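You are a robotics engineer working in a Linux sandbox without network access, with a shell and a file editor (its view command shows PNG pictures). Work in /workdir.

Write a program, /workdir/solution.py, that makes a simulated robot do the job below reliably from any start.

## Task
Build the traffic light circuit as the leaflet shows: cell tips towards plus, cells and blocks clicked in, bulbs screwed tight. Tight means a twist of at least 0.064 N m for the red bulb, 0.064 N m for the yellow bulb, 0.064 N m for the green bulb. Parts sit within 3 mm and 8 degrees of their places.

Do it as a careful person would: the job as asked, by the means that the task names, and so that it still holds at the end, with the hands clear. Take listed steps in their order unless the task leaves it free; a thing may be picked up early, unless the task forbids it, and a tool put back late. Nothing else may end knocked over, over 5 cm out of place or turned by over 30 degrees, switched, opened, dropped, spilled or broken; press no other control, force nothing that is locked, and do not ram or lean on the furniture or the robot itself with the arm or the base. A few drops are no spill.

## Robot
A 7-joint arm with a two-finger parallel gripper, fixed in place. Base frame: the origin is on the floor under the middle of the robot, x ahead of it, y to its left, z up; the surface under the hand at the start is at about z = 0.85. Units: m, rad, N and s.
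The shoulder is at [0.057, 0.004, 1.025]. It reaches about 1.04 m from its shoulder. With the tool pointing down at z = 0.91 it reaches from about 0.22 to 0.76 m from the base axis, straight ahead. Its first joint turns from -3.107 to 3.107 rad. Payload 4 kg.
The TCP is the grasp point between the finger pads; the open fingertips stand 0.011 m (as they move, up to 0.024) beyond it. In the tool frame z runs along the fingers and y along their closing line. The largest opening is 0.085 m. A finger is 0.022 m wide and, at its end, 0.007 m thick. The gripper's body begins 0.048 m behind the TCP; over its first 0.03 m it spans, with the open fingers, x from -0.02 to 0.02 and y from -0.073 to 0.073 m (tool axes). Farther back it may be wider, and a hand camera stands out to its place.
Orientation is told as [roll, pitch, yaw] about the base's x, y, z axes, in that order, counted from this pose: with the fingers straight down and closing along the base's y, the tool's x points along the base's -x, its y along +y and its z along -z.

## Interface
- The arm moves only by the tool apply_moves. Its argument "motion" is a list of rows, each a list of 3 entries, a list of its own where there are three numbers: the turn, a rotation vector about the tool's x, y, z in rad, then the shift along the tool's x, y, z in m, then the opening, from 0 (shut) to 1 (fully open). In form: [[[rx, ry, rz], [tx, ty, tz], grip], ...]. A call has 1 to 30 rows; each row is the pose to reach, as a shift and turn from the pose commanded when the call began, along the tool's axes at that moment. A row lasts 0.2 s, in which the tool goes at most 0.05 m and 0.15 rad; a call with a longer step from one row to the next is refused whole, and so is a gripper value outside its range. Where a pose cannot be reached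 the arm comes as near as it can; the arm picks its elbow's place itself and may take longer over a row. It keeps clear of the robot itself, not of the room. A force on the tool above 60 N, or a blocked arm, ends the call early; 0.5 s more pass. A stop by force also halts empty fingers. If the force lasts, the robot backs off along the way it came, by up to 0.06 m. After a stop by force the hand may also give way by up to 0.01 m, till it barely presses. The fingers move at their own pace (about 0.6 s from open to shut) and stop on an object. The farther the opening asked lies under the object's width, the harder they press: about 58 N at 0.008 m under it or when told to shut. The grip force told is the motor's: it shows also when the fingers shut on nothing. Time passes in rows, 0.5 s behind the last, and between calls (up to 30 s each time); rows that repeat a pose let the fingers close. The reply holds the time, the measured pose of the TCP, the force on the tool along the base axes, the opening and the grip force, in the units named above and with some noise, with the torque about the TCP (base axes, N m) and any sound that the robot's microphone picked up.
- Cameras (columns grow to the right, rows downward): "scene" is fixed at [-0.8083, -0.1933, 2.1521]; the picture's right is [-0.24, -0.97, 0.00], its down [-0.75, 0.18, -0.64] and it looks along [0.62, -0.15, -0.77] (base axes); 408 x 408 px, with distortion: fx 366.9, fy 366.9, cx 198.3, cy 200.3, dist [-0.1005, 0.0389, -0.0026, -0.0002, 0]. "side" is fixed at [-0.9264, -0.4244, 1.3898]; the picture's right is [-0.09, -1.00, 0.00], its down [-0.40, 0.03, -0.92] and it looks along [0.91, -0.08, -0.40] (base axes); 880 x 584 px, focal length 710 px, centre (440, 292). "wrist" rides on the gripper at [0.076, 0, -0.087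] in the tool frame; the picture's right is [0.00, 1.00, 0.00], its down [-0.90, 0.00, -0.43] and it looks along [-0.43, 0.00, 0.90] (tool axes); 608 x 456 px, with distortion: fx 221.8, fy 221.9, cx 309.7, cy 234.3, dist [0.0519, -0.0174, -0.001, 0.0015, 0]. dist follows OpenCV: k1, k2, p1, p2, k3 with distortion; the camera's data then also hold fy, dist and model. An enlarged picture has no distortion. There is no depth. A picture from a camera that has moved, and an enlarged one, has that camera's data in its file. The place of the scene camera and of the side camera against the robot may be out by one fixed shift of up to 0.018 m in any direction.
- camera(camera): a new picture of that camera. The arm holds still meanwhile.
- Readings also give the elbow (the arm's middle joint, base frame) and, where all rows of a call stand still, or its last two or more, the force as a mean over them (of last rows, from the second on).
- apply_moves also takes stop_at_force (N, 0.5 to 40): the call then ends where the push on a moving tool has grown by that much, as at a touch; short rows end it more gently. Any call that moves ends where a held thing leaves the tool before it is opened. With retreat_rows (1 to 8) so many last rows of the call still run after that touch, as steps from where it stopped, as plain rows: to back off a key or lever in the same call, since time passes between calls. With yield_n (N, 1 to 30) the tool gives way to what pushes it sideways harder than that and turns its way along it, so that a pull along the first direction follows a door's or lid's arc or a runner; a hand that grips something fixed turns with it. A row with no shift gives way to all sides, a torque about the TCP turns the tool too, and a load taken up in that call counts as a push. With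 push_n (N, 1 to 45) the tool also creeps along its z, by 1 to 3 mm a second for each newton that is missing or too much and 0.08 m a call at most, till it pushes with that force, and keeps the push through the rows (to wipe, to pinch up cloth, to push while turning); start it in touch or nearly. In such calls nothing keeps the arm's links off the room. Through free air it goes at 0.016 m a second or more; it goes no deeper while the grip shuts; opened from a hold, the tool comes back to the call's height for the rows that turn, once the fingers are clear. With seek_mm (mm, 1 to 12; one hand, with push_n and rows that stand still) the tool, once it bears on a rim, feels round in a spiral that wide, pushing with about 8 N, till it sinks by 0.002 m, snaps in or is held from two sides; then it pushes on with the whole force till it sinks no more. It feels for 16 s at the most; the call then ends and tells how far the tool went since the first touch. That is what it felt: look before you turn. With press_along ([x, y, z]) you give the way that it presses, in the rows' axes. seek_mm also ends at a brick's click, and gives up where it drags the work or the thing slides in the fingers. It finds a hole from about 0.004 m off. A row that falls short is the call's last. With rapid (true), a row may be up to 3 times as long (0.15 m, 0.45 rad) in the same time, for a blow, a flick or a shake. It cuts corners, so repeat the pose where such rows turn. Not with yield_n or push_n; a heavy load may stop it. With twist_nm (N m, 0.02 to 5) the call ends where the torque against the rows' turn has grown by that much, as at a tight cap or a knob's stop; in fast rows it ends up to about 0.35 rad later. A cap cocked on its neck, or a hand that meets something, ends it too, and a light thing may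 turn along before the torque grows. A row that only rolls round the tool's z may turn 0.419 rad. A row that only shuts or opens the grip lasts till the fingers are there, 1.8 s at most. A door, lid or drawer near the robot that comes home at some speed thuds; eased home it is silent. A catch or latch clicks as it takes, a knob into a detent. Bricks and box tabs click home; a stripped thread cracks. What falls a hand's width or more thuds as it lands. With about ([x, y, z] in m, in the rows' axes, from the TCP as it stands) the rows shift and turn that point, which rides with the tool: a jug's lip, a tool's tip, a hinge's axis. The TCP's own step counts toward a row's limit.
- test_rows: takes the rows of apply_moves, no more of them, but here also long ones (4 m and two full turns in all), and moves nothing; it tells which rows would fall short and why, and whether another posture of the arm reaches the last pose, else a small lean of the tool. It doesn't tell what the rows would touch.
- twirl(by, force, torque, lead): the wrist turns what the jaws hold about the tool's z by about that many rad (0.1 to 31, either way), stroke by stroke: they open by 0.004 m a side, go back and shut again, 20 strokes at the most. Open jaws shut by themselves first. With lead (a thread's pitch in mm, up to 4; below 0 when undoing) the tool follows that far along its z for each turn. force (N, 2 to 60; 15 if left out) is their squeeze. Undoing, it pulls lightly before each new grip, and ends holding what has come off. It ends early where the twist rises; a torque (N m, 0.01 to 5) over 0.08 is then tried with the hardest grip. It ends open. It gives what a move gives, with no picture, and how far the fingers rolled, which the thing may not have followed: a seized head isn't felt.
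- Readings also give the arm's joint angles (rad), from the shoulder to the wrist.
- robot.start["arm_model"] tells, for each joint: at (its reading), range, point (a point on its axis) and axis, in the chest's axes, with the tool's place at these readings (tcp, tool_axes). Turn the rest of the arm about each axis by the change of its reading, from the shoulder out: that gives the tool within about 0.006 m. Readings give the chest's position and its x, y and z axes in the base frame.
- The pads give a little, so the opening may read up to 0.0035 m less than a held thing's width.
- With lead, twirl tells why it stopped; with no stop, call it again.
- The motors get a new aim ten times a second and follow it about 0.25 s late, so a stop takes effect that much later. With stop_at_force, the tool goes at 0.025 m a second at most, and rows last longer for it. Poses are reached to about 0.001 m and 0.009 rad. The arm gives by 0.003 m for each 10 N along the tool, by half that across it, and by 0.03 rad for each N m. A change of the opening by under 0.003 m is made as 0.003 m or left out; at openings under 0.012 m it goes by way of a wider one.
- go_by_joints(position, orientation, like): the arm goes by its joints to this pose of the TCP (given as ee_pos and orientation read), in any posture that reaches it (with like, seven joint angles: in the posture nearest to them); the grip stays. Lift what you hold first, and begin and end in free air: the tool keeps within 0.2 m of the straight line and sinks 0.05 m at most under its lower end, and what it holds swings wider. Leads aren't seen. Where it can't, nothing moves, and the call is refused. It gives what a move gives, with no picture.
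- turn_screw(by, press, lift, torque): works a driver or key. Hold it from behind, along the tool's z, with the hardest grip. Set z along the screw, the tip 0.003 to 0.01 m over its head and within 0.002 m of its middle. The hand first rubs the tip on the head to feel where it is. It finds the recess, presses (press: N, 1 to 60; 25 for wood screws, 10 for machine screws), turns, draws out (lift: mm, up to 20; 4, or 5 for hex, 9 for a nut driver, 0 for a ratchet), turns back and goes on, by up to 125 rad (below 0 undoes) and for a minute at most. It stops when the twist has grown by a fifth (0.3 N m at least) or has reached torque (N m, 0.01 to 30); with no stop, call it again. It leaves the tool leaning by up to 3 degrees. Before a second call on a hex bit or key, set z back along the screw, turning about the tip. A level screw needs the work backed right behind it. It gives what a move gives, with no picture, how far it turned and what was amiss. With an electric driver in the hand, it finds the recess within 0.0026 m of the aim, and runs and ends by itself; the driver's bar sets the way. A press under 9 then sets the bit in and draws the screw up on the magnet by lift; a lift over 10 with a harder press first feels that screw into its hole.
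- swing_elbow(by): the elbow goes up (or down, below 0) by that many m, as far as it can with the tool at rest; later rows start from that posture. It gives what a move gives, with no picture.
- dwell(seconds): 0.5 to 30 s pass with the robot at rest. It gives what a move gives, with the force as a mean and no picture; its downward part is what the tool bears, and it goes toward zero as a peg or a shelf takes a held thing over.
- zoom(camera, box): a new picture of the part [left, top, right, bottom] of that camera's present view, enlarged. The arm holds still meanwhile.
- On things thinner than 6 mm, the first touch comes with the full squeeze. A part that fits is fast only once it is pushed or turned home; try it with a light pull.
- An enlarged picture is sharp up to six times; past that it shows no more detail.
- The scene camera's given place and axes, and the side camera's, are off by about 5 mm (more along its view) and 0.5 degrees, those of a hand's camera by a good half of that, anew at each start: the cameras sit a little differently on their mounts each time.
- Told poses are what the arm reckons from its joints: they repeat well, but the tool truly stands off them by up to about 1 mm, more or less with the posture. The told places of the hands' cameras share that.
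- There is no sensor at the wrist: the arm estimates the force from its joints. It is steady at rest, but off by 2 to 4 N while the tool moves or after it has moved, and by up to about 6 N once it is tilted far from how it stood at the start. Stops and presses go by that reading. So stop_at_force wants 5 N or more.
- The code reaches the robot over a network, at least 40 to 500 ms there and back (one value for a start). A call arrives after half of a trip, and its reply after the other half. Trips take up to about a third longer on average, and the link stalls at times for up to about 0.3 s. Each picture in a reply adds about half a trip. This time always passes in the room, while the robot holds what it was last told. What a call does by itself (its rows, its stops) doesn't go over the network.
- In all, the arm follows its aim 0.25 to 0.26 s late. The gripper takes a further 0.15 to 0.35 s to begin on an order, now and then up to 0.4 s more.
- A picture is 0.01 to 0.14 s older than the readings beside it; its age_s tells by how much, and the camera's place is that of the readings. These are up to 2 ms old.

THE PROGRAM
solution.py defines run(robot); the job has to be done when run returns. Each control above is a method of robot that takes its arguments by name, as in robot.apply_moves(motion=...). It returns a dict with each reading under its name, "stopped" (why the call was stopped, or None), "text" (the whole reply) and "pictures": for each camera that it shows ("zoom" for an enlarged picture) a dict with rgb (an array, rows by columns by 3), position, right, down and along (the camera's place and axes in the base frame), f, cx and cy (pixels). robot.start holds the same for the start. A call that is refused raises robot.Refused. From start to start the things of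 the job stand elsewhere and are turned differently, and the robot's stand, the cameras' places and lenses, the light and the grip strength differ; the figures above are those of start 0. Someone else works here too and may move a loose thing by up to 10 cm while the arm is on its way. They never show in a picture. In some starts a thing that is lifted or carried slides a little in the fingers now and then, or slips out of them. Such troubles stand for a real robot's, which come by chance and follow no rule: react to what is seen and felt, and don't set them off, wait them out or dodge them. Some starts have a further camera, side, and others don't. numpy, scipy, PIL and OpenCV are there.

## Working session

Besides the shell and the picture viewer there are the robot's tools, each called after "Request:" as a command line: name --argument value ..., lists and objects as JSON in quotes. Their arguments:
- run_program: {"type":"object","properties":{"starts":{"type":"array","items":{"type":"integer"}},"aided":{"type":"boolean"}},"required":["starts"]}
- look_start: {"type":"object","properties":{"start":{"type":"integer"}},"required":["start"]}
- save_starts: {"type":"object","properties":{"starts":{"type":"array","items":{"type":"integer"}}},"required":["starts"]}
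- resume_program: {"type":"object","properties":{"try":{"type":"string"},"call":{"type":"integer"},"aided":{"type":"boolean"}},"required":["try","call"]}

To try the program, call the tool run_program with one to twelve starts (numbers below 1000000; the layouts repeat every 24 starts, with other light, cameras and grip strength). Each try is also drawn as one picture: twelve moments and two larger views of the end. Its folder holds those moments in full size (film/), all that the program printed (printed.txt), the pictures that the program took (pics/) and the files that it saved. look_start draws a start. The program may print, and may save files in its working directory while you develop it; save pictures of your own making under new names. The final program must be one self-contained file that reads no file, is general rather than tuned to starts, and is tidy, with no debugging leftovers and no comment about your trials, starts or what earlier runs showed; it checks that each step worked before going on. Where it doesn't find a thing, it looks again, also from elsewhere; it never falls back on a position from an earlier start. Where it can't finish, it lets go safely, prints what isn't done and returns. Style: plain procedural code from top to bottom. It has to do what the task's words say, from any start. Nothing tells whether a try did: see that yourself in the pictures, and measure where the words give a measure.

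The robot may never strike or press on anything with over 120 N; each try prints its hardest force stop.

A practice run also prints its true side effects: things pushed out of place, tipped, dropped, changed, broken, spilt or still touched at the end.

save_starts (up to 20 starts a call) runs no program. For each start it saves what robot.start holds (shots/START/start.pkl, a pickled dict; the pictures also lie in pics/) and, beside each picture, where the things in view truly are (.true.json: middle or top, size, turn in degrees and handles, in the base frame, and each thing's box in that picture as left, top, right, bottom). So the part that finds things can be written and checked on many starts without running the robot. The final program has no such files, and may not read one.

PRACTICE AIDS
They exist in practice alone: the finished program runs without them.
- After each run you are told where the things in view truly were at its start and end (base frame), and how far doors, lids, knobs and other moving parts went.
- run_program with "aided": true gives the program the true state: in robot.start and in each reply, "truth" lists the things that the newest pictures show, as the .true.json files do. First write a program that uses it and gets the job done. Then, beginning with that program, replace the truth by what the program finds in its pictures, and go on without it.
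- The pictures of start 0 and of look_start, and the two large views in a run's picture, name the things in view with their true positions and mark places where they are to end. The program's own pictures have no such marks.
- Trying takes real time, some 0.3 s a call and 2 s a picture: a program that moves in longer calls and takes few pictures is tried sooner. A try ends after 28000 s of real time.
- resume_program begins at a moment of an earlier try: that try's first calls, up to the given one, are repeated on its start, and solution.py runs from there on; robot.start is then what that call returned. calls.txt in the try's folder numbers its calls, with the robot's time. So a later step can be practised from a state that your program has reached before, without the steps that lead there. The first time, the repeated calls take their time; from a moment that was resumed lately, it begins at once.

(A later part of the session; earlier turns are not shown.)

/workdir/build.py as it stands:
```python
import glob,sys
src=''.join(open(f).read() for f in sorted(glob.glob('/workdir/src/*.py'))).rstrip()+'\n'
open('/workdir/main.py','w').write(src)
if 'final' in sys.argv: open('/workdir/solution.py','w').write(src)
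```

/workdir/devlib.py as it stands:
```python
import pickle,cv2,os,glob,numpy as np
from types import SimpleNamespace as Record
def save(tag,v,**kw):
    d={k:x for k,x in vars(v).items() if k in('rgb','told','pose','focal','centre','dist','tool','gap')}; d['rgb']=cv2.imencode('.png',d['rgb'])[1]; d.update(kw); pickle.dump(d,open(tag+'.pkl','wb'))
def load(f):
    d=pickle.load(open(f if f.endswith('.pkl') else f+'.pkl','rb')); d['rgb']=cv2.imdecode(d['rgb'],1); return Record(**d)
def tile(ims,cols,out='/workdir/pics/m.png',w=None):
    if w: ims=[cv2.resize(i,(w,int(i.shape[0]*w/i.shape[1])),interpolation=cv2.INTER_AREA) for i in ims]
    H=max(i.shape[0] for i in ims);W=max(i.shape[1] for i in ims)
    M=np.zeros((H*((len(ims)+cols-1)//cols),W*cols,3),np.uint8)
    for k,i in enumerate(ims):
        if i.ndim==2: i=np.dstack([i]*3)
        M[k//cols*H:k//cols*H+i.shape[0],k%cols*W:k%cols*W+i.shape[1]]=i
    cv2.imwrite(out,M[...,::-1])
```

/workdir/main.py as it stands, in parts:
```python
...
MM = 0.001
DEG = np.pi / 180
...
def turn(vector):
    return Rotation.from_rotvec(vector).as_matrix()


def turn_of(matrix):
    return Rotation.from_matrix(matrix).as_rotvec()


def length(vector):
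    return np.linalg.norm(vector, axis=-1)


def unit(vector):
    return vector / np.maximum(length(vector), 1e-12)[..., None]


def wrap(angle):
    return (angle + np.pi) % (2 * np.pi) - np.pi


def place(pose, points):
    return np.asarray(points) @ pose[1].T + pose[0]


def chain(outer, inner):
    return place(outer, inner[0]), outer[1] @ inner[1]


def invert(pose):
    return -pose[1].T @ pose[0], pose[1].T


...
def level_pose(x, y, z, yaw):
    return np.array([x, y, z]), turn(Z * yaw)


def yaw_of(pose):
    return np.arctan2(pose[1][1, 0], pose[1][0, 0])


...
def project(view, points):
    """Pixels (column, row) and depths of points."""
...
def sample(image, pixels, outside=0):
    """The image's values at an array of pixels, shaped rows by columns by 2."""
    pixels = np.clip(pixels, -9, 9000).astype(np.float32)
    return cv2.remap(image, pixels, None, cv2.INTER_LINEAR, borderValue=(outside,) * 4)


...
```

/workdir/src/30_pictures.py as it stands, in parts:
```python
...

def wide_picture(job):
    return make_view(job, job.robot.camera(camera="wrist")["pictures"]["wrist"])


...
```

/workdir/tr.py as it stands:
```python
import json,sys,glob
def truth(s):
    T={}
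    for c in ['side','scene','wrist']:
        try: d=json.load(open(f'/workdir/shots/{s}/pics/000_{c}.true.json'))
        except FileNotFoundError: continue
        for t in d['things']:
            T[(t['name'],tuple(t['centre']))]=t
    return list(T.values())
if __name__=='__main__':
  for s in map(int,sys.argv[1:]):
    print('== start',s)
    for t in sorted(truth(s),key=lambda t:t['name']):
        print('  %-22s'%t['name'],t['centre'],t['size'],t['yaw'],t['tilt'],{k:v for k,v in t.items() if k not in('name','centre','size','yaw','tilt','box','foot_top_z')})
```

View /workdir/pics/m.png

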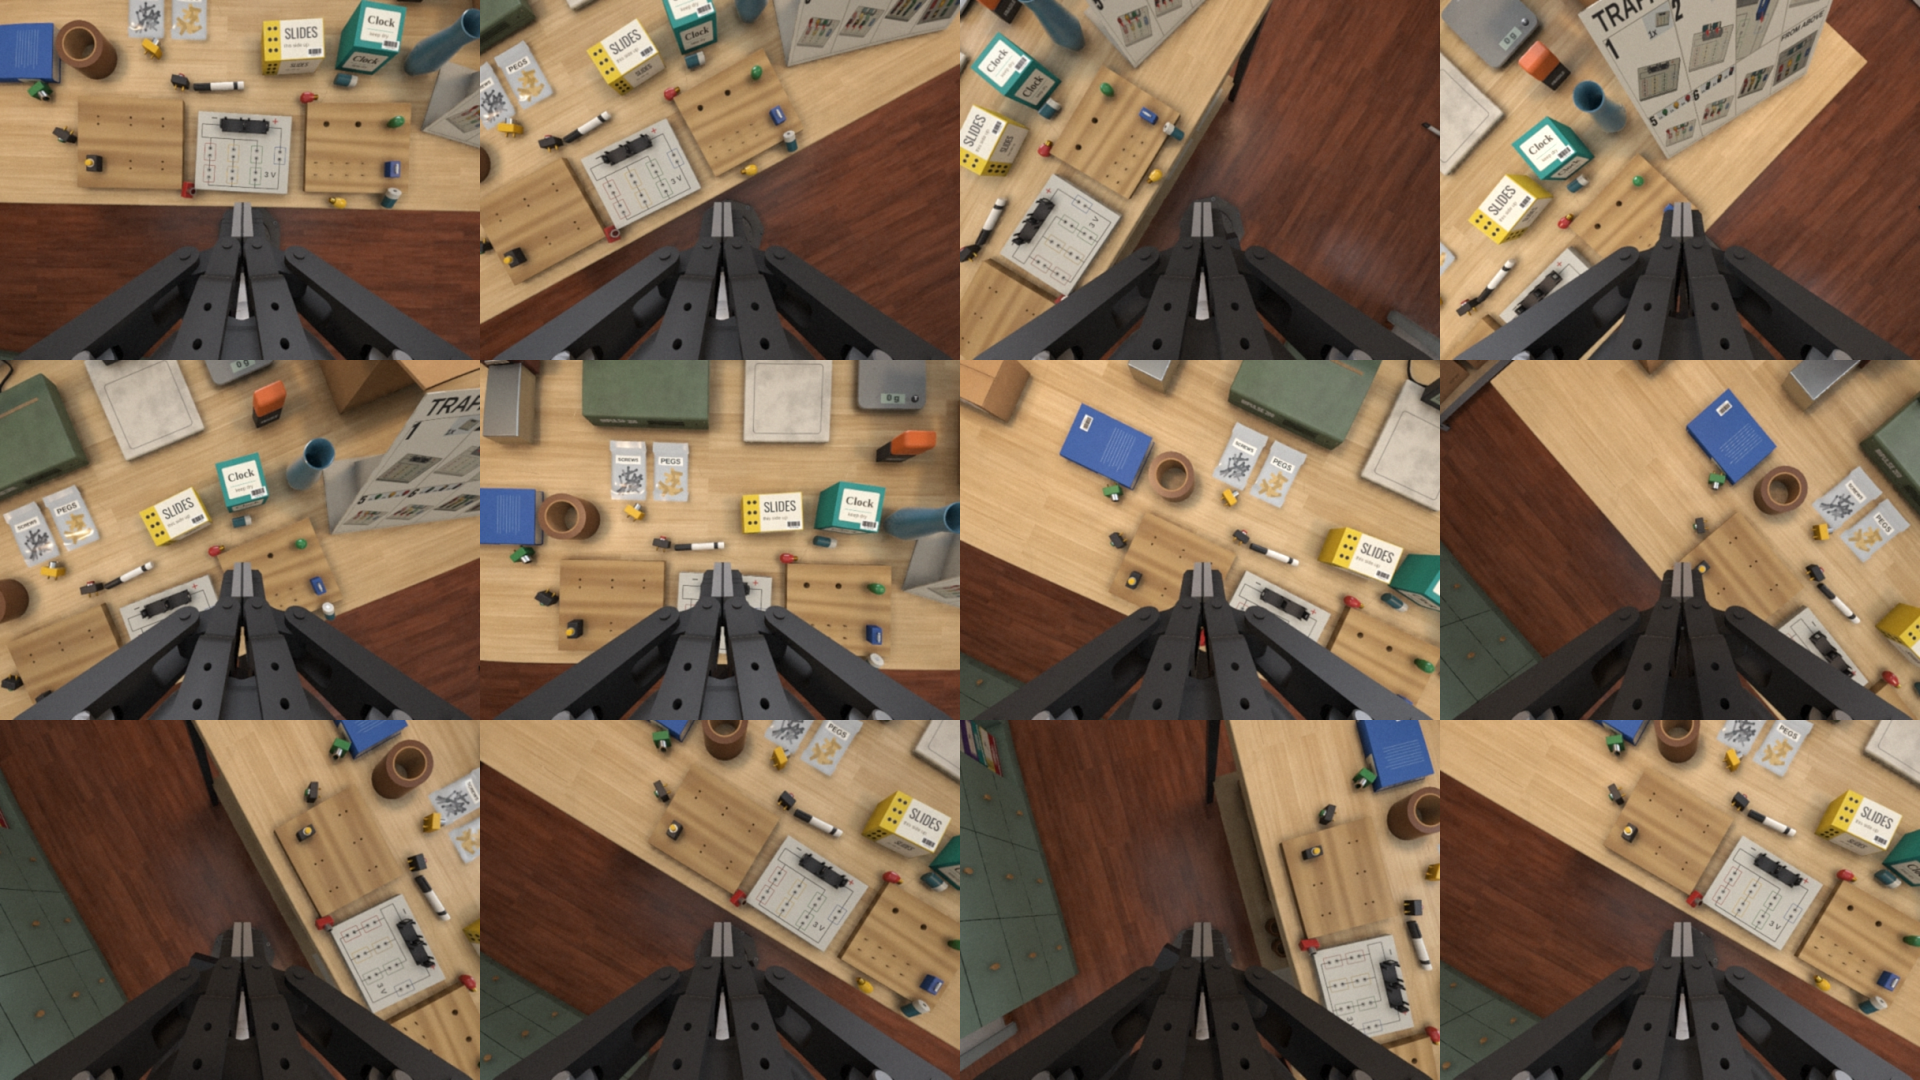

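```bash
cd /workdir && rm -f pics/m.png && python3 - <<'E'
from devlib import *
ims=[]
for i in range(12):
    for k in range(3):
        ims.append(load(f'data/13/p{i:02d}_{k}').rgb)
tile(ims,6,w=320)
for i in range(12):
    t=load(f'data/13/p{i:02d}_0').truth; print(i,t['name'],t['tilt'],t['centre'])
E
```

```text
0 green button block 90 [0.708, 0.005, 0.862]
1 yellow button block 0 [0.598, -0.004, 0.876]
2 green bulb holder 90 [0.829, -0.026, 0.862]
3 red bulb holder 49 [0.394, -0.12, 0.866]
4 yellow bulb holder 90 [0.714, -0.305, 0.862]
5 red button block 90 [0.607, -0.298, 0.862]
6 red bulb 96 [0.349, -0.512, 0.864]
7 round cell 112 [0.315, -0.608, 0.863]
8 green bulb 0 [0.155, -0.608, 0.877]
9 yellow bulb 96 [0.102, -0.377, 0.864]
10 fuse block 0 [0.074, -0.527, 0.875]
11 round cell 38 [0.023, -0.476, 0.875]
```

View /workdir/pics/m.png

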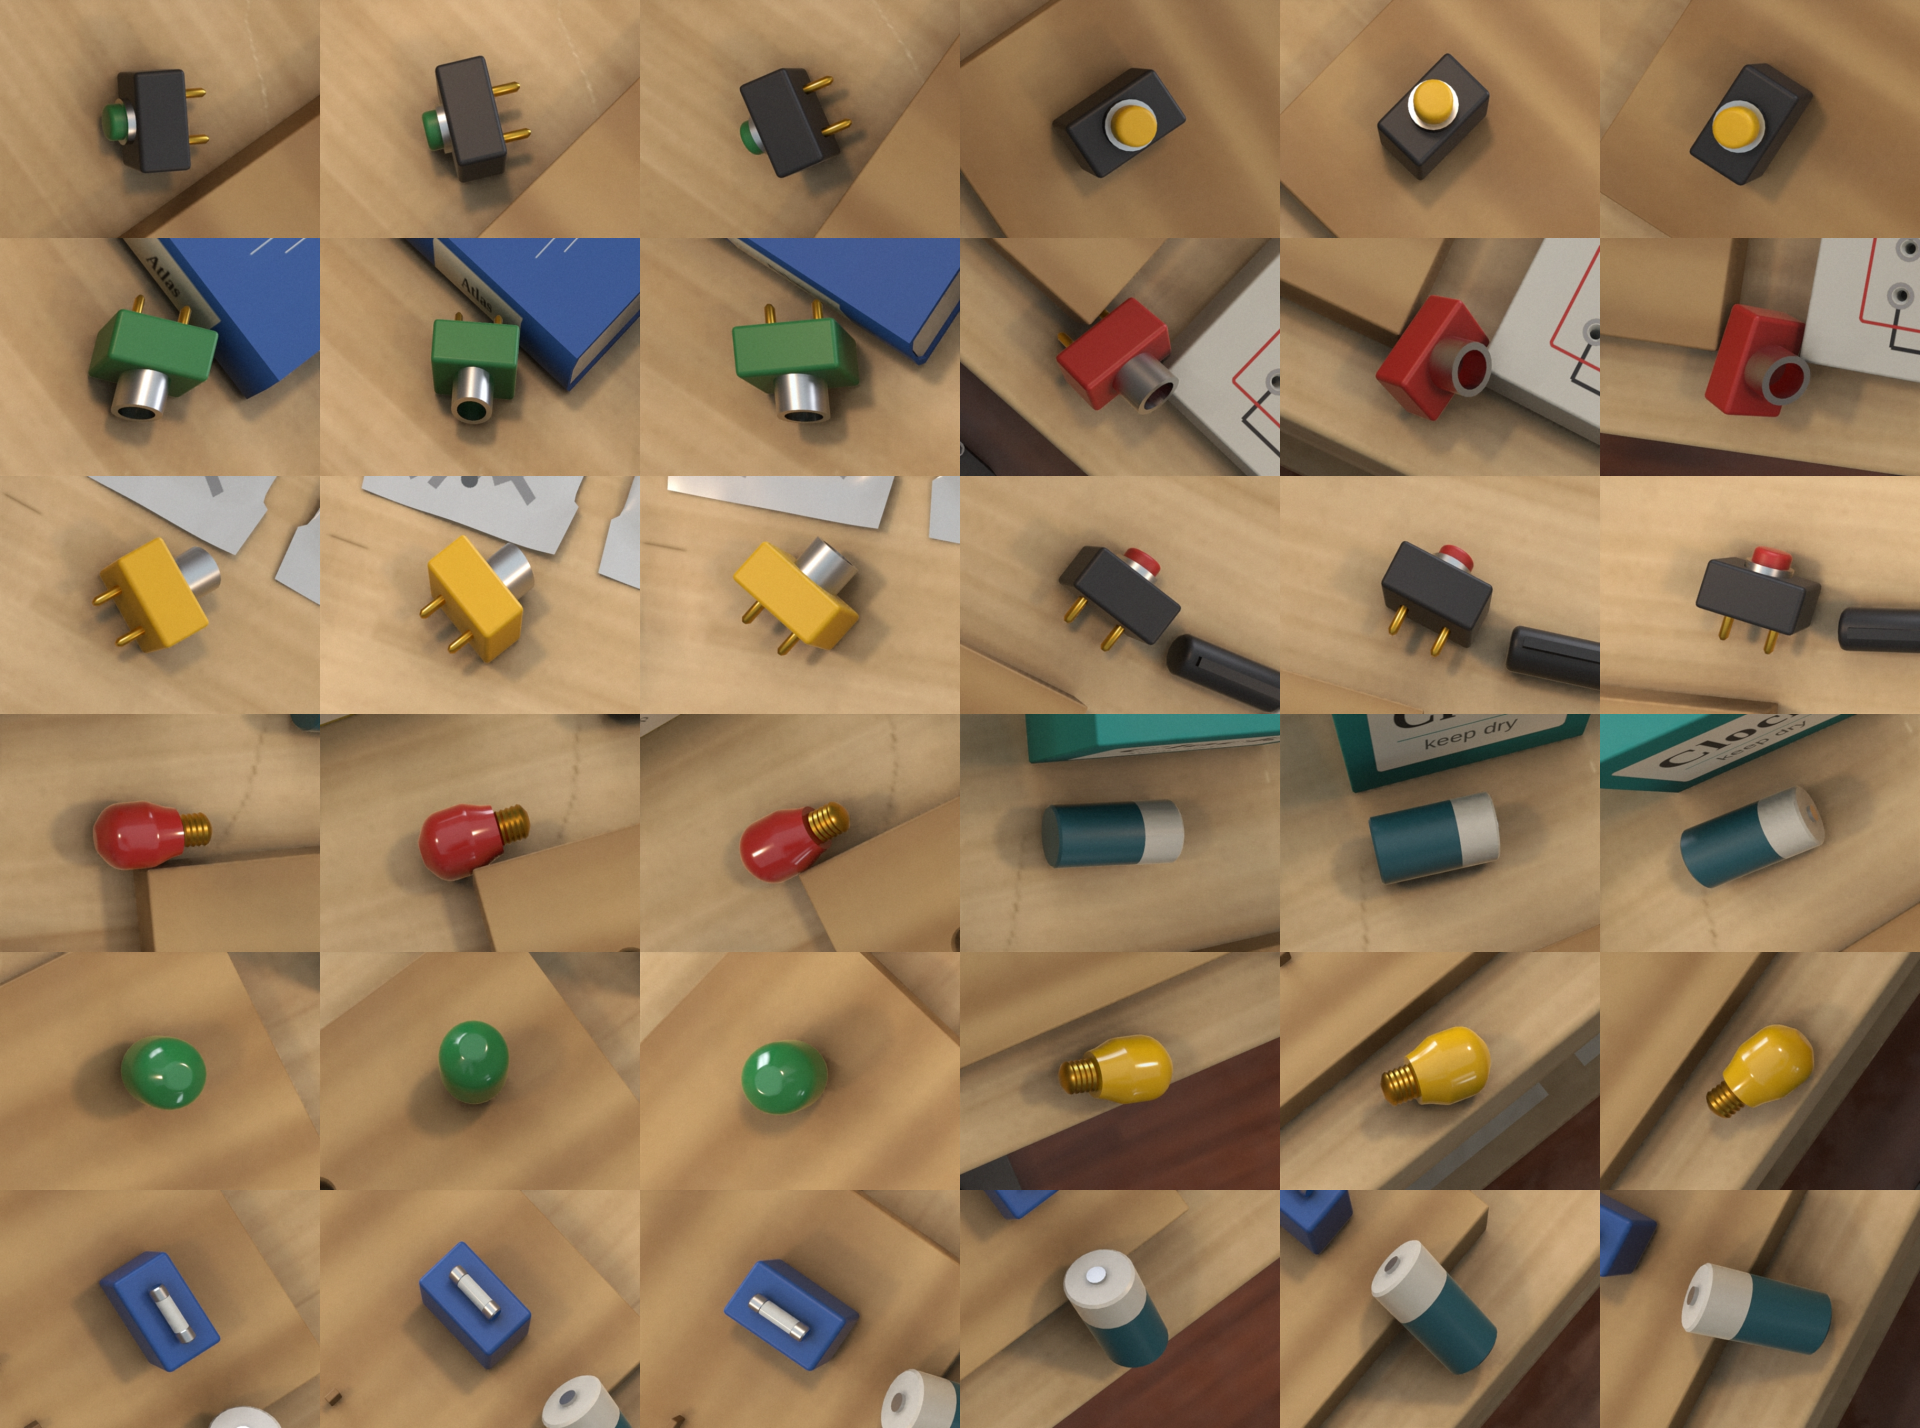

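```bash
cd /workdir && rm -f pics/m.png && python3 - <<'E'
from devlib import *
from main import *
import tr
ims=[load(f'data/7/cal{k}').rgb for k in range(4)]
def ortho(v,pose,half,res):
    xs=np.arange(-half[0],half[0],res); ys=np.arange(half[1],-half[1],-res)
    P=np.stack(list(np.meshgrid(xs,ys))+[np.zeros((len(ys),len(xs)))],-1)
    return sample(v.rgb,project(v,place(pose,P))[0])
b=[t for t in tr.truth(7) if t['name']=='circuit board'][0]
pose=level_pose(*b['centre'][:2],0.870,b['yaw']*DEG)
ims+= [ortho(load(f'data/7/cal{k}'),pose,(0.14,0.11),0.00046) for k in (0,1)]
tile(ims,3)
print(vars(load('data/7/cal0')).keys(), load('data/7/cal0').centre, load('data/7/cal0').focal, load('data/7/cal0').told[1].T@load('data/7/cal0').tool[1])
E
```

```text
dict_keys(['rgb', 'told', 'pose', 'focal', 'centre', 'dist', 'tool', 'gap', 'ee']) [308.8 234.8] [476.4 476.4] [[-1.61526515e-17  1.00000000e+00  1.46033781e-17]
 [-9.02500000e-01 -6.40369863e-18 -4.30700000e-01]
 [-4.30700000e-01 -1.82830588e-19  9.02500000e-01]]
```

View /workdir/pics/m.png

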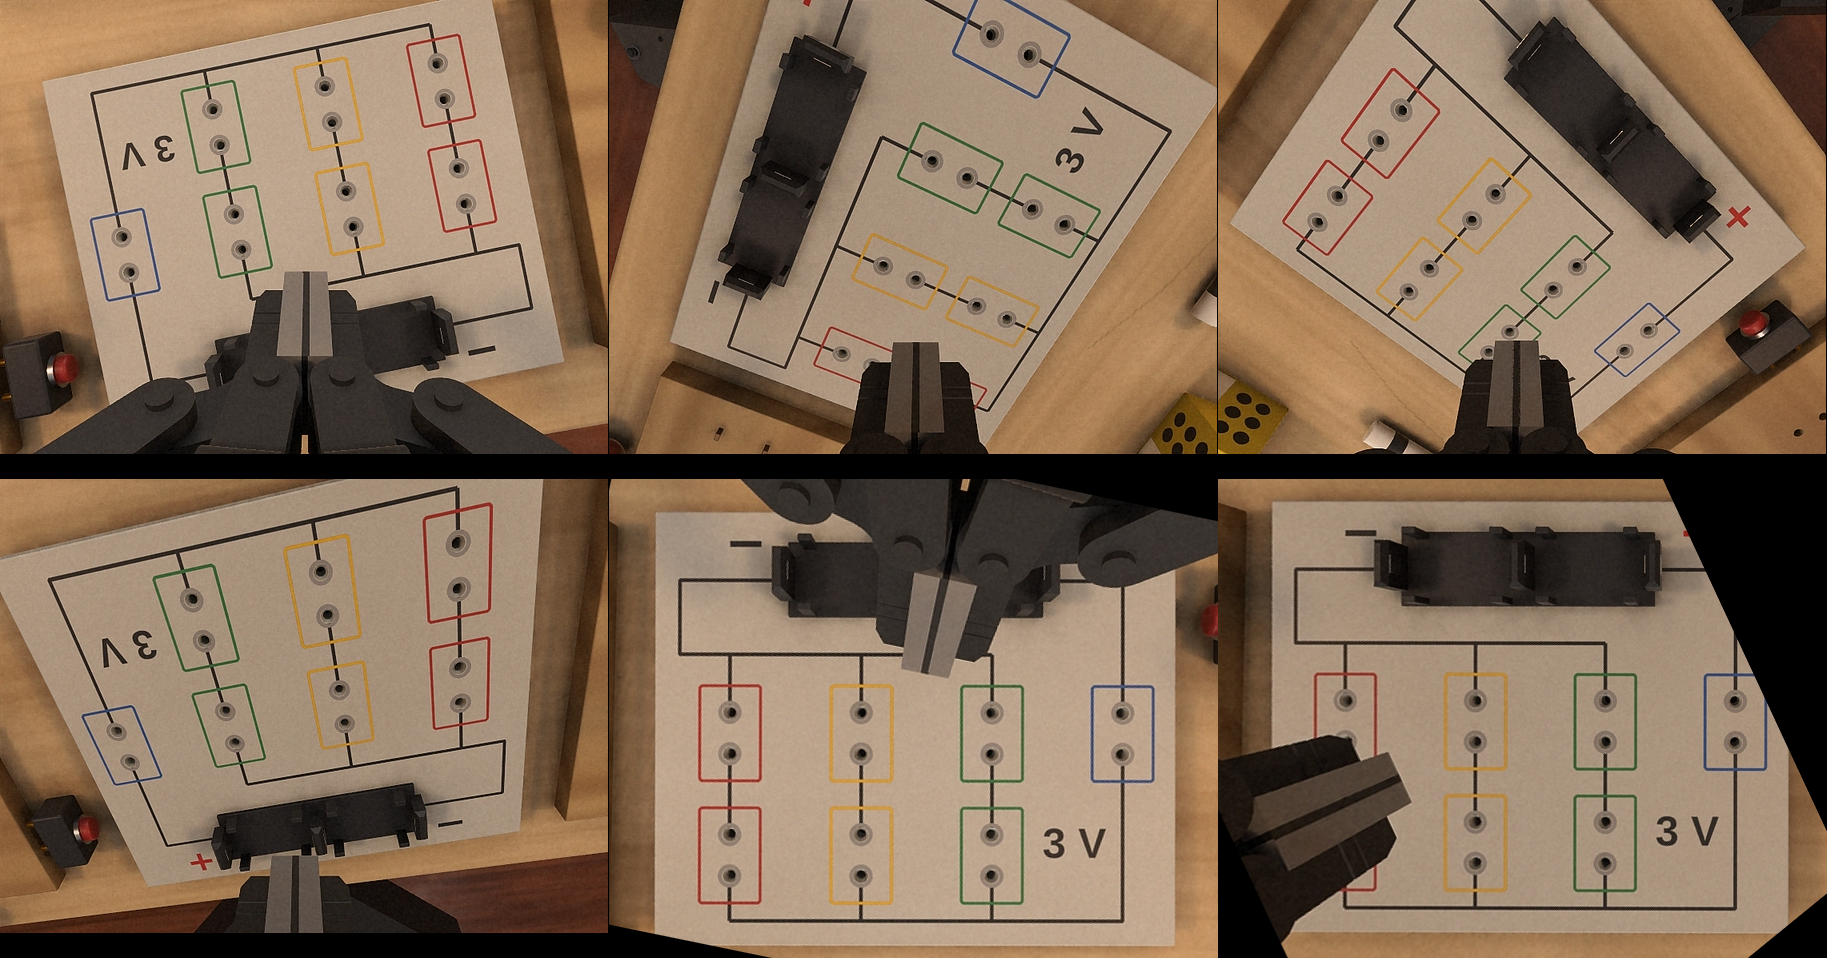

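```bash
cd /workdir && python3 - <<'E'
import re
s=open('src/30_pictures.py').read()
s=s.replace('''def wide_picture(job):''','''def in_sight(view, points):
    """Pixels of points, and whether each lies in the picture, above the fingers."""
    pixels, depths = project(view, points)
    inside = (pixels > 1).all(-1) & (pixels < np.array(view.rgb.shape[1::-1]) - 2).all(-1) & (depths > 0.02)
    rays = (np.asarray(points) - view.told[0]) @ view.tool[1]
    return pixels, inside & (rays[..., 0] > -0.52 * rays[..., 2])


def plane_points(pose, half, step):
    """A grid on the pose's x-y plane; columns run along its x and rows along its y."""
    x, y = np.meshgrid(*(np.arange(-round(h / step), round(h / step) + 1) * step for h in half))
    return place(pose, np.stack([x, y, 0 * x], -1))


def from_above(view, points, image=None):
    """The picture laid onto a grid of points, NaN where it does not show them."""
    pixels, seen = in_sight(view, points)
    values = sample(view.rgb if image is None else image, pixels).astype(np.float32)
    values[~seen] = np.nan
    return values


def wide_picture(job):''')
open('src/30_pictures.py','w').write(s)
E
cat > src/40_boards.py <<'E'
# ---------------------------------------------------------------- fitting

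def nudged(pose, change):
    """The pose shifted by change[:3] and turned about its own origin by change[3:]."""
    return pose[0] + change[:3], turn(change[3:]) @ pose[1]


def misses(pose, marks):
    """How far the model's points lie from where they were seen, across their edges."""
    found = []
    for mark in marks:
        pixels, depths = project(mark.view, place(pose, mark.points))
        found.append(((pixels - mark.pixels) * mark.normals).sum(-1) * depths / mark.view.focal[0])
    return np.concatenate(found)


def solve(residuals, spread, slack):
    """The change that makes the residuals small; spread tells how far each entry may be off."""
    spread, change = np.asarray(spread, float), np.zeros(len(spread))
    for _ in range(4):
        now = residuals(change * spread)
        slopes = np.stack([residuals((change + 1e-3 * step) * spread) - now for step in np.eye(len(spread))], 1) * 1e3
        weighed = slopes.T / (slack ** 2 + now ** 2) / 4
        change -= np.linalg.solve(weighed @ slopes + np.eye(len(spread)), weighed @ now + change)
    return change * spread


def peaks(response):
    """Place (in samples from the middle) and height of the highest value in each row."""
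    best = np.clip(response.argmax(1), 1, response.shape[1] - 2)
    left, top, right = (response[np.arange(len(best)), best + k] for k in (-1, 0, 1))
    fine = np.clip((right - left) / np.maximum(2 * (2 * top - left - right), 1e-9), -1, 1)
    return best + fine - (response.shape[1] - 1) / 2, top


def dots_along(segments, step=3 * MM):
    """Points on segments (x, y, x, y in mm), and the direction across each."""
    points, across = [], []
    for a, b in np.reshape(segments, (-1, 2, 2)) * MM:
        way = unit(b - a)
        for run in np.arange(step, length(b - a) - step + 1e-6, step):
            points.append([*(a + run * way), 0.0])
            across.append([way[1], -way[0], 0.0])
    return np.array(points), np.array(across)


def outline(x, y, half_x, half_y):
    corners = [(x + a * half_x, y + b * half_y) for a, b in ((-1, -1), (1, -1), (1, 1), (-1, 1))]
    return [corners[k - 1] + corners[k] for k in range(4)]


def flat_marks(view, pose, points, across, found):
    """Marks for points of a flat model that were seen shifted across by found."""
    spots = place(pose, points + across * found[:, None])
    pixels, _ = project(view, spots)
    along = unit(project(view, spots + np.cross(Z, across) @ pose[1].T * MM)[0] - pixels)
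    return Record(view=view, points=points, pixels=pixels, normals=along[:, ::-1] * [1, -1])


# ---------------------------------------------------------------- circuit board

TABLE, TRAY_TOP, BOARD_TOP = 0.850, 0.868, 0.870
COLUMNS = {"red": -85, "yellow": -25, "green": 35, "blue": 95}
HOLDER_ROW, BUTTON_ROW, CELL_ROW = -2, -58, 68
BLOCK_PLACES = [(x, HOLDER_ROW) for x in COLUMNS.values()] + [(x, BUTTON_ROW) for x in (-85, -25, 35)]
WIRES = [(-108, 68, -66, 68), (66, 68, 95, 68), (-108, 34, -108, 68), (-108, 34, 35, 34), (-85, -88, 95, -88),
         (95, 20, 95, 68), (95, -88, 95, -24)]
WIRES += [(x, a, x, b) for x in (-85, -25, 35) for a, b in ((20, 34), (-36, -24), (-88, -80))]
PRINT = WIRES + [side for x, y in BLOCK_PLACES for side in outline(x, y, 14, 22)]


def board_template(step):
    """The board's look from above, on a square grid, and the mask of the board in it."""
    fine = np.zeros((321, 321), np.float32)
    cv2.rectangle(fine, (160 - 116, 160 - 96), (160 + 116, 160 + 96), 1.0, -1)
    cv2.rectangle(fine, (160 - 60, 160 + 51), (160 + 60, 160 + 85), 0.0, -1)
    for line in np.array(WIRES) + 160:
        cv2.line(fine, tuple(line[:2]), tuple(line[2:]), 0.0, 2)
    for (x, y), side in product(BLOCK_PLACES, (-9, 9)):
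        cv2.circle(fine, (160 + x, 160 + y + side), 4, 0.3, -1)
    size = 2 * round(0.16 / step) + 1
    return cv2.resize(fine, (size, size), interpolation=cv2.INTER_AREA)


def best_match(picture, template, yaws):
    """Score, offset in cells from the picture's middle, and yaw of the template's best place."""
    best, middle = (-np.inf, None, None), (len(template) - 1) / 2
    for yaw in yaws:
        turned = cv2.warpAffine(template, cv2.getRotationMatrix2D((middle, middle), -yaw / DEG, 1), template.shape)
        scores = cv2.filter2D(picture, -1, turned, borderType=cv2.BORDER_CONSTANT)
        _, score, _, cell = cv2.minMaxLoc(scores)
        if score > best[0]:
            best = score, np.array(cell) - (np.array(picture.shape[::-1]) - 1) / 2, yaw
    return best


def spot_board(job, views):
    """The rough pose of the circuit board in far pictures, and how well it matches (up to 1)."""
    step, origin = 4 * MM, job.arm.shoulder + Z * BOARD_TOP
    points = plane_points((origin, np.eye(3)), (0.9, 0.9), step)
    rgb = middle_of([from_above(view, points) for view in views])
    pale = np.clip(rgb[..., 2] / np.maximum(rgb[..., 0], 60), 0, 0.9) * np.clip(rgb[..., 2] / 120, 0, 1)
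    template = board_template(step)
    template -= cv2.GaussianBlur(template, (0, 0), 3)
    template /= np.maximum(template, 0).sum()
    score, cell, yaw = best_match(np.nan_to_num(pale, nan=0.3), template, np.arange(0, 360, 3) * DEG)
    return level_pose(*(origin[:2] + cell * step), BOARD_TOP, yaw), score


def middle_of(layers):
    """The median over layers that leaves NaN out."""
    ranked = np.sort(layers, axis=0)
    count = np.isfinite(ranked).sum(0, keepdims=True)
    return np.take_along_axis(ranked, np.maximum(count - 1, 0) // 2, 0)[0]


def print_marks(view, pose, reach):
    """Where the board's printed lines are seen, within reach of where the pose has them."""
    points, across = dots_along(PRINT)
    step, side = 0.25 * MM, 10
    offsets = np.arange(-round(reach / step) - side, round(reach / step) + side + 1) * step
    rgb = from_above(view, place(pose, points[:, None] + across[:, None] * offsets[:, None]))
    light = ndimage.gaussian_filter1d(rgb[..., 2], 2, axis=1)
    left, middle, right = light[:, :-2 * side], light[:, side:-side], light[:, 2 * side:]
    even = np.abs(left - right) < 0.25 * np.maximum(left, right)
    found, depth = peaks(np.where(even, 1 - 2 * middle / (left + right + 20), 0))
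    good = (depth > 0.25) & np.isfinite(light).all(1)
    return flat_marks(view, pose, points[good], across[good], found[good] * step)


def calibrate(job, views, board):
    """Finds the board's pose together with the error of the wrist camera's told place."""
    for reach in (8 * MM, 5 * MM, 3 * MM, 2 * MM):
        marks = [print_marks(view, board, reach) for view in views]
        before = job.mount_error

        def residuals(change):
            job.mount_error = nudged(before, change[6:])
            for view in views:
                view.pose = chain(view.told, job.mount_error)
            return misses(nudged(board, change[:6]), marks)

        change = solve(residuals, [0.01, 0.01, 0.3 * MM, 1e-3, 1e-3, 0.05] + [0.004] * 3 + [0.01] * 3, reach / 6)
        left = residuals(change)
        board = nudged(board, change[:6])
    return board, left


E
python3 build.py && python3 - <<'E'
from devlib import *
from main import *
import tr,time,lib
for s in (0,3,5,7,8,11,13,16,20):
    job=Record(arm=Record(shoulder=np.array([0.06,0,0])),mount_error=(np.zeros(3),np.eye(3)))
    t0=time.time()
    b,score=spot_board(job,[load(f'data/{s}/ring{k}') for k in range(3)])
    t=[t for t in tr.truth(s) if t['name']=='circuit board'][0]
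    t1=time.time()
    views=[load(f) for f in sorted(glob.glob(f'data/{s}/cal*.pkl'))]+[load(f'data/{s}/sz{k}') for k in (0,1,9)]
    b2,left=calibrate(job,views,b)
    print(s,round(score,2),((b[0]-t['centre'])*1000).round(1),round(wrap(yaw_of(b)-t['yaw']*DEG)/DEG,1),'|',((b2[0]-t['centre'])*1000).round(1),round(wrap(yaw_of(b2)-t['yaw']*DEG)/DEG,1),(turn_of(b2[1]@turn(Z*-yaw_of(b2)))[:2]/DEG).round(2),len(left),np.median(np.abs(left*1000)).round(3),(job.mount_error[0]*1000).round(1),(turn_of(job.mount_error[1])/DEG).round(2),round(t1-t0,1),round(time.time()-t1,1))
E
```

```text
0 0.26 [ 2.  0. -1.] -2.0 | [-0.5  0.6  0.7] -0.3 [ 0.01 -0.16] 2123 0.135 [ 0.2  0.  -1.3] [-0.02 -0.05  0.02] 1.4 0.2
3 0.22 [-2.  2. -1.] 0.0 | [ 0.2 -0.4  0.1] 0.0 [0.01 0.02] 1718 0.094 [ 1.6 -1.4 -1.6] [-0.02  0.11 -0.06] 1.4 0.2
5 0.35 [-4.  4. -1.] 0.0 | [-0.6  0.3  0.7] 0.0 [0.02 0.01] 2327 0.108 [ 1.8 -2.5 -3.9] [ 0.   -0.14  0.24] 1.4 0.2
7 0.18 [ 5. -6. -1.] 1.0 | [ 1.4 -0.1  0.7] -0.2 [-0.02 -0.03] 2462 0.127 [ 1.1  3.  -1.1] [-0.13 -0.13  0.08] 1.4 0.2
8 0.29 [ 7. -2. -1.] 1.0 | [1.9 0.4 0.5] -0.1 [ 0.01 -0.08] 2344 0.125 [-0.7  0.3 -1.9] [-0.56  0.23  0.31] 1.4 0.2
11 0.22 [ 2.  1. -1.] -1.0 | [-0.2 -0.7  1.2] -0.2 [-0.04 -0.2 ] 2042 0.161 [ 1.7  0.8 -4.5] [0.06 0.06 0.15] 1.4 0.2
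13 0.26 [ 4.  1. -1.] 2.0 | [-0.6 -0.3  0.4] -0.2 [ 0.04 -0.06] 1946 0.137 [0.5 1.2 3.9] [0.09 0.27 0.36] 1.4 0.2
16 0.26 [ 3. -5. -1.] 0.0 | [1.7 0.3 0.5] 0.1 [0.11 0.02] 2346 0.133 [-3.1  1.1 -1.7] [-0.29 -0.22  0.32] 1.4 0.2
20 0.23 [ 0.  2. -1.] 2.0 | [-0.3  0.8 -0.1] -0.4 [-0.06 -0.  ] 2107 0.133 [ 0.1 -1.3 -0. ] [ 0.16 -0.03 -0.1 ] 1.4 0.2
```

```bash
cd /workdir && python3 - <<'E'
from devlib import *
from main import *
import main,tr,time,lib
acc={}
def segs(p):
    out=[]
    for q in p[:,:2]*1000:
        best=None
        for k,(a,b) in enumerate(np.reshape(PRINT,(-1,2,2))):
            w=unit(b-a); t=np.clip((q-a)@w,0,length(b-a)); d=length(a+t*w-q)
            if d<0.01 and 0<t<length(b-a): best=k
        out.append(best)
    return np.array(out)
for s in (0,3,5,7,8,11,13,16,20):
    job=Record(arm=Record(shoulder=np.array([0.06,0,0])),mount_error=(np.zeros(3),np.eye(3)))
    b,score=spot_board(job,[load(f'data/{s}/ring{k}') for k in range(3)])
    views=[load(f) for f in sorted(glob.glob(f'data/{s}/cal*.pkl'))]+[load(f'data/{s}/sz{k}') for k in (0,1,9)]
    b2,left=calibrate(job,views,b)
    row=[]
    for v in views:
        p=b2
        m=print_marks(v,p,2*MM)
        p=nudged(p,solve(lambda c:misses(nudged(p,c),[m]),[.01,.01,.01,1e-5,1e-5,.05],0.2*MM))
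        r=misses(p,[m]); row.append((((p[0]-b2[0])*1000).round(1).tolist(),round(np.median(np.abs(r))*1000,2)))
        sg=segs(m.points)
        if v in views[:4]:
          for k in set(sg):
            a=np.array(PRINT[k]); ax=X if a[0]==a[2] else Y
            mm=Record(view=v,points=m.points[sg==k],pixels=m.pixels[sg==k],normals=m.normals[sg==k])
            r0=misses(p,[mm]); mm.points=mm.points+ax*MM; r1=misses(p,[mm])
            acc.setdefault(k,[]).append(np.median(-r0/(r1-r0)))
    print(s,row)
for k in sorted(acc): print(PRINT[k],round(np.median(acc[k]),2),end='; ')
E
```

```text
Traceback (most recent call last):
  File "<stdin>", line 26, in <module>
ValueError: The truth value of an array with more than one element is ambiguous. Use a.any() or a.all()
```

```bash
cd /workdir && cat > t_board.py <<'E'
from devlib import *
from main import *
import main,tr,time,lib
acc={}
def segs(p):
    out=[]
    for q in p[:,:2]*1000:
        best=None
        for k,(a,b) in enumerate(np.reshape(PRINT,(-1,2,2))):
            w=unit(b-a); t=np.clip((q-a)@w,0,length(b-a)); d=length(a+t*w-q)
            if d<0.01 and 0<t<length(b-a): best=k
        out.append(best)
    return np.array(out)
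for s in (0,3,5,7,8,11,13,16,20):
    job=Record(arm=Record(shoulder=np.array([0.06,0,0])),mount_error=(np.zeros(3),np.eye(3)))
    b,score=spot_board(job,[load(f'data/{s}/ring{k}') for k in range(3)])
    views=[load(f) for f in sorted(glob.glob(f'data/{s}/cal*.pkl'))]+[load(f'data/{s}/sz{k}') for k in (0,1,9)]
    b2,left=calibrate(job,views,b)
    row=[]
    for n,v in enumerate(views):
        p=b2
        m=print_marks(v,p,2*MM)
        p=nudged(p,solve(lambda c:misses(nudged(p,c),[m]),[.01,.01,.01,1e-5,1e-5,.05],0.2*MM))
        r=misses(p,[m]); row.append('%.1f %.1f %.1f (%.2f)'%(*((p[0]-b2[0])*1000),np.median(np.abs(r))*1000))
        sg=segs(m.points)
        if n<4:
          for k in set(sg):
            a=np.array(PRINT[k]); ax=X if a[0]==a[2] else Y
            mm=Record(view=v,points=m.points[sg==k],pixels=m.pixels[sg==k],normals=m.normals[sg==k])
            r0=misses(p,[mm]); mm.points=mm.points+ax*MM; r1=misses(p,[mm])
            acc.setdefault(k,[]).append(np.median(-r0/(r1-r0)))
    print(s,round(b2[0][2],4),' | '.join(row))
for k in sorted(acc): print(PRINT[k],round(np.median(acc[k]),2),end='; ')
E
python3 t_board.py
```

```text
0 0.8717 -0.0 0.1 0.9 (0.05) | 0.2 -0.0 0.3 (0.07) | -0.1 -0.2 0.3 (0.06) | 0.1 -0.0 0.3 (0.05) | -0.0 0.0 0.8 (0.07) | -0.5 0.1 0.7 (0.06) | 0.1 0.4 0.3 (0.10)
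3 0.8711 0.1 0.0 0.1 (0.06) | -0.0 -0.1 -0.1 (0.06) | 0.0 0.1 0.1 (0.07) | 0.0 -0.0 -0.2 (0.06) | -0.0 -0.0 0.3 (0.07) | 0.0 0.1 -0.1 (0.05) | -0.1 0.3 0.8 (0.07)
5 0.8717 0.1 0.0 -0.0 (0.06) | -0.0 0.0 0.3 (0.08) | -0.0 0.1 -0.2 (0.07) | 0.0 0.0 -0.1 (0.06) | 0.0 -0.1 -0.2 (0.07) | -0.0 0.0 0.1 (0.08) | 0.1 0.0 -0.1 (0.09)
7 0.8717 0.2 0.1 0.1 (0.05) | -0.2 -0.1 0.1 (0.06) | -0.1 0.2 -0.1 (0.07) | -0.1 -0.1 0.0 (0.05) | 0.0 0.0 0.1 (0.07) | -0.1 0.0 0.2 (0.09) | -0.0 0.0 0.2 (0.08)
8 0.8715 0.0 -0.1 0.2 (0.06) | 0.0 0.0 0.0 (0.07) | 0.1 -0.0 -0.1 (0.06) | 0.0 -0.0 -0.1 (0.06) | -0.0 -0.0 0.8 (0.07) | -0.0 0.1 -0.1 (0.07) | -0.0 0.5 0.6 (0.07)
11 0.8722 -0.2 -0.3 0.8 (0.05) | 0.2 0.0 0.7 (0.09) | -0.1 0.0 0.0 (0.09) | 0.4 0.1 0.6 (0.05) | -0.4 0.1 0.8 (0.05) | -0.3 -0.1 0.4 (0.03) | 0.1 0.3 0.3 (0.06)
13 0.8714 0.2 0.2 0.3 (0.05) | -0.0 0.0 0.1 (0.08) | 0.1 -0.0 0.1 (0.08) | 0.0 -0.3 0.4 (0.07) | -0.1 0.2 0.2 (0.05) | -0.1 -0.2 0.1 (0.05) | 0.2 0.1 0.2 (0.08)
16 0.8715 0.3 0.1 -0.1 (0.05) | -0.1 -0.2 -0.5 (0.07) | -0.0 0.3 -0.5 (0.05) | -0.1 0.1 -0.4 (0.06) | -0.1 -0.1 -0.1 (0.05) | 0.3 0.0 -0.2 (0.07) | 0.0 0.0 0.1 (0.07)
20 0.8709 -0.4 -0.4 0.2 (0.08) | 0.0 0.1 0.1 (0.11) | 0.1 -0.1 -0.2 (0.06) | 0.1 0.1 0.2 (0.08) | -0.0 -0.2 -0.1 (0.07) | -0.1 0.0 0.6 (0.07) | 0.1 -0.3 -0.7 (0.08)
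(-108, 68, -66, 68) 0.01; (66, 68, 95, 68) -0.01; (-108, 34, -108, 68) -0.07; (-108, 34, 35, 34) 0.06; (-85, -88, 95, -88) -0.03; (95, 20, 95, 68) -0.03; (95, -88, 95, -24) -0.02; (-85, 20, -85, 34) -0.12; (-85, -36, -85, -24) -0.13; (-85, -88, -85, -80) -0.15; (-25, 20, -25, 34) 0.03; (-25, -36, -25, -24) 0.02; (-25, -88, -25, -80) 0.03; (35, 20, 35, 34) 0.01; (35, -36, 35, -24) -0.01; (35, -88, 35, -80) -0.02; (-99, 20, -99, -24) 0.09; (-99, -24, -71, -24) 0.12; (-71, -24, -71, 20) -0.13; (-71, 20, -99, 20) -0.31; (-39, 20, -39, -24) 0.26; (-39, -24, -11, -24) 0.11; (-11, -24, -11, 20) 0.02; (-11, 20, -39, 20) -0.31; (21, 20, 21, -24) -0.0; (21, -24, 49, -24) 0.11; (49, -24, 49, 20) -0.01; (49, 20, 21, 20) -0.32; (81, 20, 81, -24) -0.02; (81, -24, 109, -24) 0.1; (109, -24, 109, 20) -0.03; (109, 20, 81, 20) -0.35; (-99, -36, -99, -80) 0.06; (-99, -80, -71, -80) 0.16; (-71, -80, -71, -36) -0.14; (-71, -36, -99, -36) -0.27; (-39, -36, -39, -80) 0.25; (-39, -80, -11, -80) 0.16; (-11, -80, -11, -36) 0.01; (-11, -36, -39, -36) -0.28; (21, -36, 21, -80) 0.0; (21, -80, 49, -80) 0.16; (49, -80, 49, -36) -0.01; (49, -36, 21, -36) -0.28; 
```

```bash
cd /workdir && sed -i 's/outline(x, y, 14, 22)\]/outline(x, y - 0.1, 13.95, 21.8)]/; s/\[0.01, 0.01, 0.3 \* MM, 1e-3, 1e-3, 0.05\]/[0.01, 0.01, 0.01, 1e-2, 1e-2, 0.05]/' src/40_boards.py && python3 build.py && python3 - <<'E'
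from devlib import *
from main import *
import tr,time,lib
for s in (0,3,5,7,8,11,13,16,20):
    job=Record(arm=Record(shoulder=np.array([0.06,0,0])),mount_error=(np.zeros(3),np.eye(3)))
    b,score=spot_board(job,[load(f'data/{s}/ring{k}') for k in range(3)])
    t=[t for t in tr.truth(s) if t['name']=='circuit board'][0]
    views=[load(f) for f in sorted(glob.glob(f'data/{s}/cal*.pkl'))]+[load(f'data/{s}/sz{k}') for k in (0,1,9)]
    b2,left=calibrate(job,views,b)
    print(s,t['size'],((b2[0]-t['centre'])*1000).round(1),round(wrap(yaw_of(b2)-t['yaw']*DEG)/DEG,1),(turn_of(b2[1]@turn(Z*-yaw_of(b2)))[:2]/DEG).round(2),len(left),np.median(np.abs(left*1000)).round(3),(job.mount_error[0]*1000).round(1),(turn_of(job.mount_error[1])/DEG).round(2))
    d=[chain(invert(load(f).ee),load(f).told) for f in glob.glob(f'data/{s}/*.pkl')]
    P=np.array([x[0] for x in d]); Rr=np.array([turn_of(x[1].T@lib.CAMR) for x in d])
    print('    told mount',(P.mean(0)*1000).round(2),(P.std(0)*1000).round(2),(Rr.mean(0)/DEG).round(2),(Rr.std(0)/DEG).round(2))
E
```

```text
0 [0.24, 0.2, 0.043] [-0.5  0.5  0.8] -0.3 [-0.01 -0.24] 2118 0.124 [ 0.2  0.  -1.3] [-0.01 -0.05  0.02]
    told mount [ 75.78   0.09 -87.09] [0.34 0.64 0.3 ] [ 0.03  0.04 -0.08] [0.09 0.08 0.06]
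3 [0.24, 0.2, 0.043] [ 0.2 -0.4  0.2] 0.1 [-0.01  0.11] 1723 0.064 [ 1.6 -1.3 -1.6] [-0.01  0.11 -0.06]
    told mount [ 76.35   0.47 -86.79] [0.56 0.46 0.34] [-0.04  0.03  0.04] [0.08 0.07 0.07]
5 [0.24, 0.2, 0.043] [-0.6  0.2  0.7] 0.0 [0.01 0.06] 2327 0.069 [ 1.8 -2.4 -4. ] [ 0.01 -0.14  0.25]
    told mount [ 75.94  -0.14 -86.95] [0.28 0.36 0.22] [-0.04 -0.04  0.04] [0.06 0.06 0.05]
7 [0.24, 0.2, 0.043] [ 1.4 -0.1  0.8] -0.2 [-0.04 -0.06] 2460 0.09 [ 1.   3.1 -1.1] [-0.12 -0.13  0.08]
    told mount [ 76.67  -0.43 -86.64] [0.5  0.43 0.32] [-0.03 -0.02  0.06] [0.07 0.05 0.04]
8 [0.24, 0.2, 0.043] [1.9 0.3 0.5] -0.1 [-0.01 -0.14] 2343 0.107 [-0.7  0.4 -1.9] [-0.55  0.23  0.31]
    told mount [ 76.54  -0.54 -86.71] [0.48 0.46 0.41] [ 0.01  0.06 -0.03] [0.08 0.07 0.05]
11 [0.24, 0.2, 0.043] [-0.2 -0.8  1.5] -0.2 [-0.12 -0.31] 2039 0.127 [ 1.6  1.1 -4.7] [0.1  0.07 0.15]
    told mount [ 76.75   0.48 -86.64] [0.38 0.45 0.2 ] [ 0.03 -0.04 -0.03] [0.06 0.08 0.04]
13 [0.24, 0.2, 0.043] [-0.6 -0.3  0.4] -0.1 [ 0.09 -0.04] 1944 0.098 [0.5 1.2 3.9] [0.1  0.27 0.36]
    told mount [ 76.42   0.51 -86.83] [0.45 0.42 0.35] [0.03 0.04 0.04] [0.1  0.1  0.07]
16 [0.24, 0.2, 0.043] [1.8 0.3 0.5] 0.1 [0.12 0.02] 2350 0.096 [-3.1  1.2 -1.7] [-0.28 -0.22  0.32]
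    told mount [ 7.685e+01 -4.000e-02 -8.655e+01] [0.31 0.43 0.36] [-0.03  0.02 -0.01] [0.05 0.05 0.04]
20 [0.24, 0.2, 0.043] [-0.3  0.8 -0. ] -0.4 [-0.12  0.03] 2100 0.084 [ 0.1 -1.2 -0.1] [ 0.16 -0.03 -0.11]
    told mount [ 75.87  -0.18 -86.98] [0.44 0.58 0.28] [-0.01 -0.05 -0.05] [0.1  0.12 0.09]
```

```bash
cd /workdir && sed -i 's/TABLE, TRAY_TOP, BOARD_TOP = 0.850, 0.868, 0.870/TABLE, TRAY_TOP, BOARD_TOP = 0.850, 0.868, 0.871/; s/\[0.01, 0.01, 0.01, 1e-2, 1e-2, 0.05\]/[0.01, 0.01, 0.002, 1e-3, 1e-3, 0.05]/' src/40_boards.py && python3 build.py && cat >> devlib.py <<'E'
STARTS=(0,3,5,7,8,11,13,16,20)
def dev_job(s):
    import main,os
    job=Record(arm=Record(shoulder=np.array([0.06,0,0])),mount_error=(np.zeros(3),np.eye(3)))
    f=f'/workdir/data/{s}/calib.pk'
    if os.path.exists(f): job.board,job.mount_error=pickle.load(open(f,'rb'))
    else:
        b,score=main.spot_board(job,[load(f'/workdir/data/{s}/ring{k}') for k in range(3)])
        views=[load(f) for f in sorted(glob.glob(f'/workdir/data/{s}/cal*.pkl'))]+[load(f'/workdir/data/{s}/sz{k}') for k in (0,1,9)]
        job.board,_=main.calibrate(job,views,b); pickle.dump((job.board,job.mount_error),open(f,'wb'))
    def get(tag):
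        v=load(f'/workdir/data/{s}/{tag}'); v.pose=main.chain(v.told,job.mount_error); return v
    job.get=get
    return job
E
rm -f pics/m.png; python3 - <<'E'
from devlib import *
from main import *
import tr
ims=[]
for s in (0,7,8,11,16,20):
    job=dev_job(s); V=[job.get(f'sz{k}') for k in range(10)]
    y=yaw_of(job.board)+(np.pi if s==7 else 0)
    P=plane_points(level_pose(*job.board[0][:2],TRAY_TOP,y),(0.47,0.2),1*MM)
    ims.append(np.nan_to_num(middle_of([from_above(v,P) for v in V]))[::-1].astype(np.uint8))
tile(ims,2)
E
```

```text
(no output)
```

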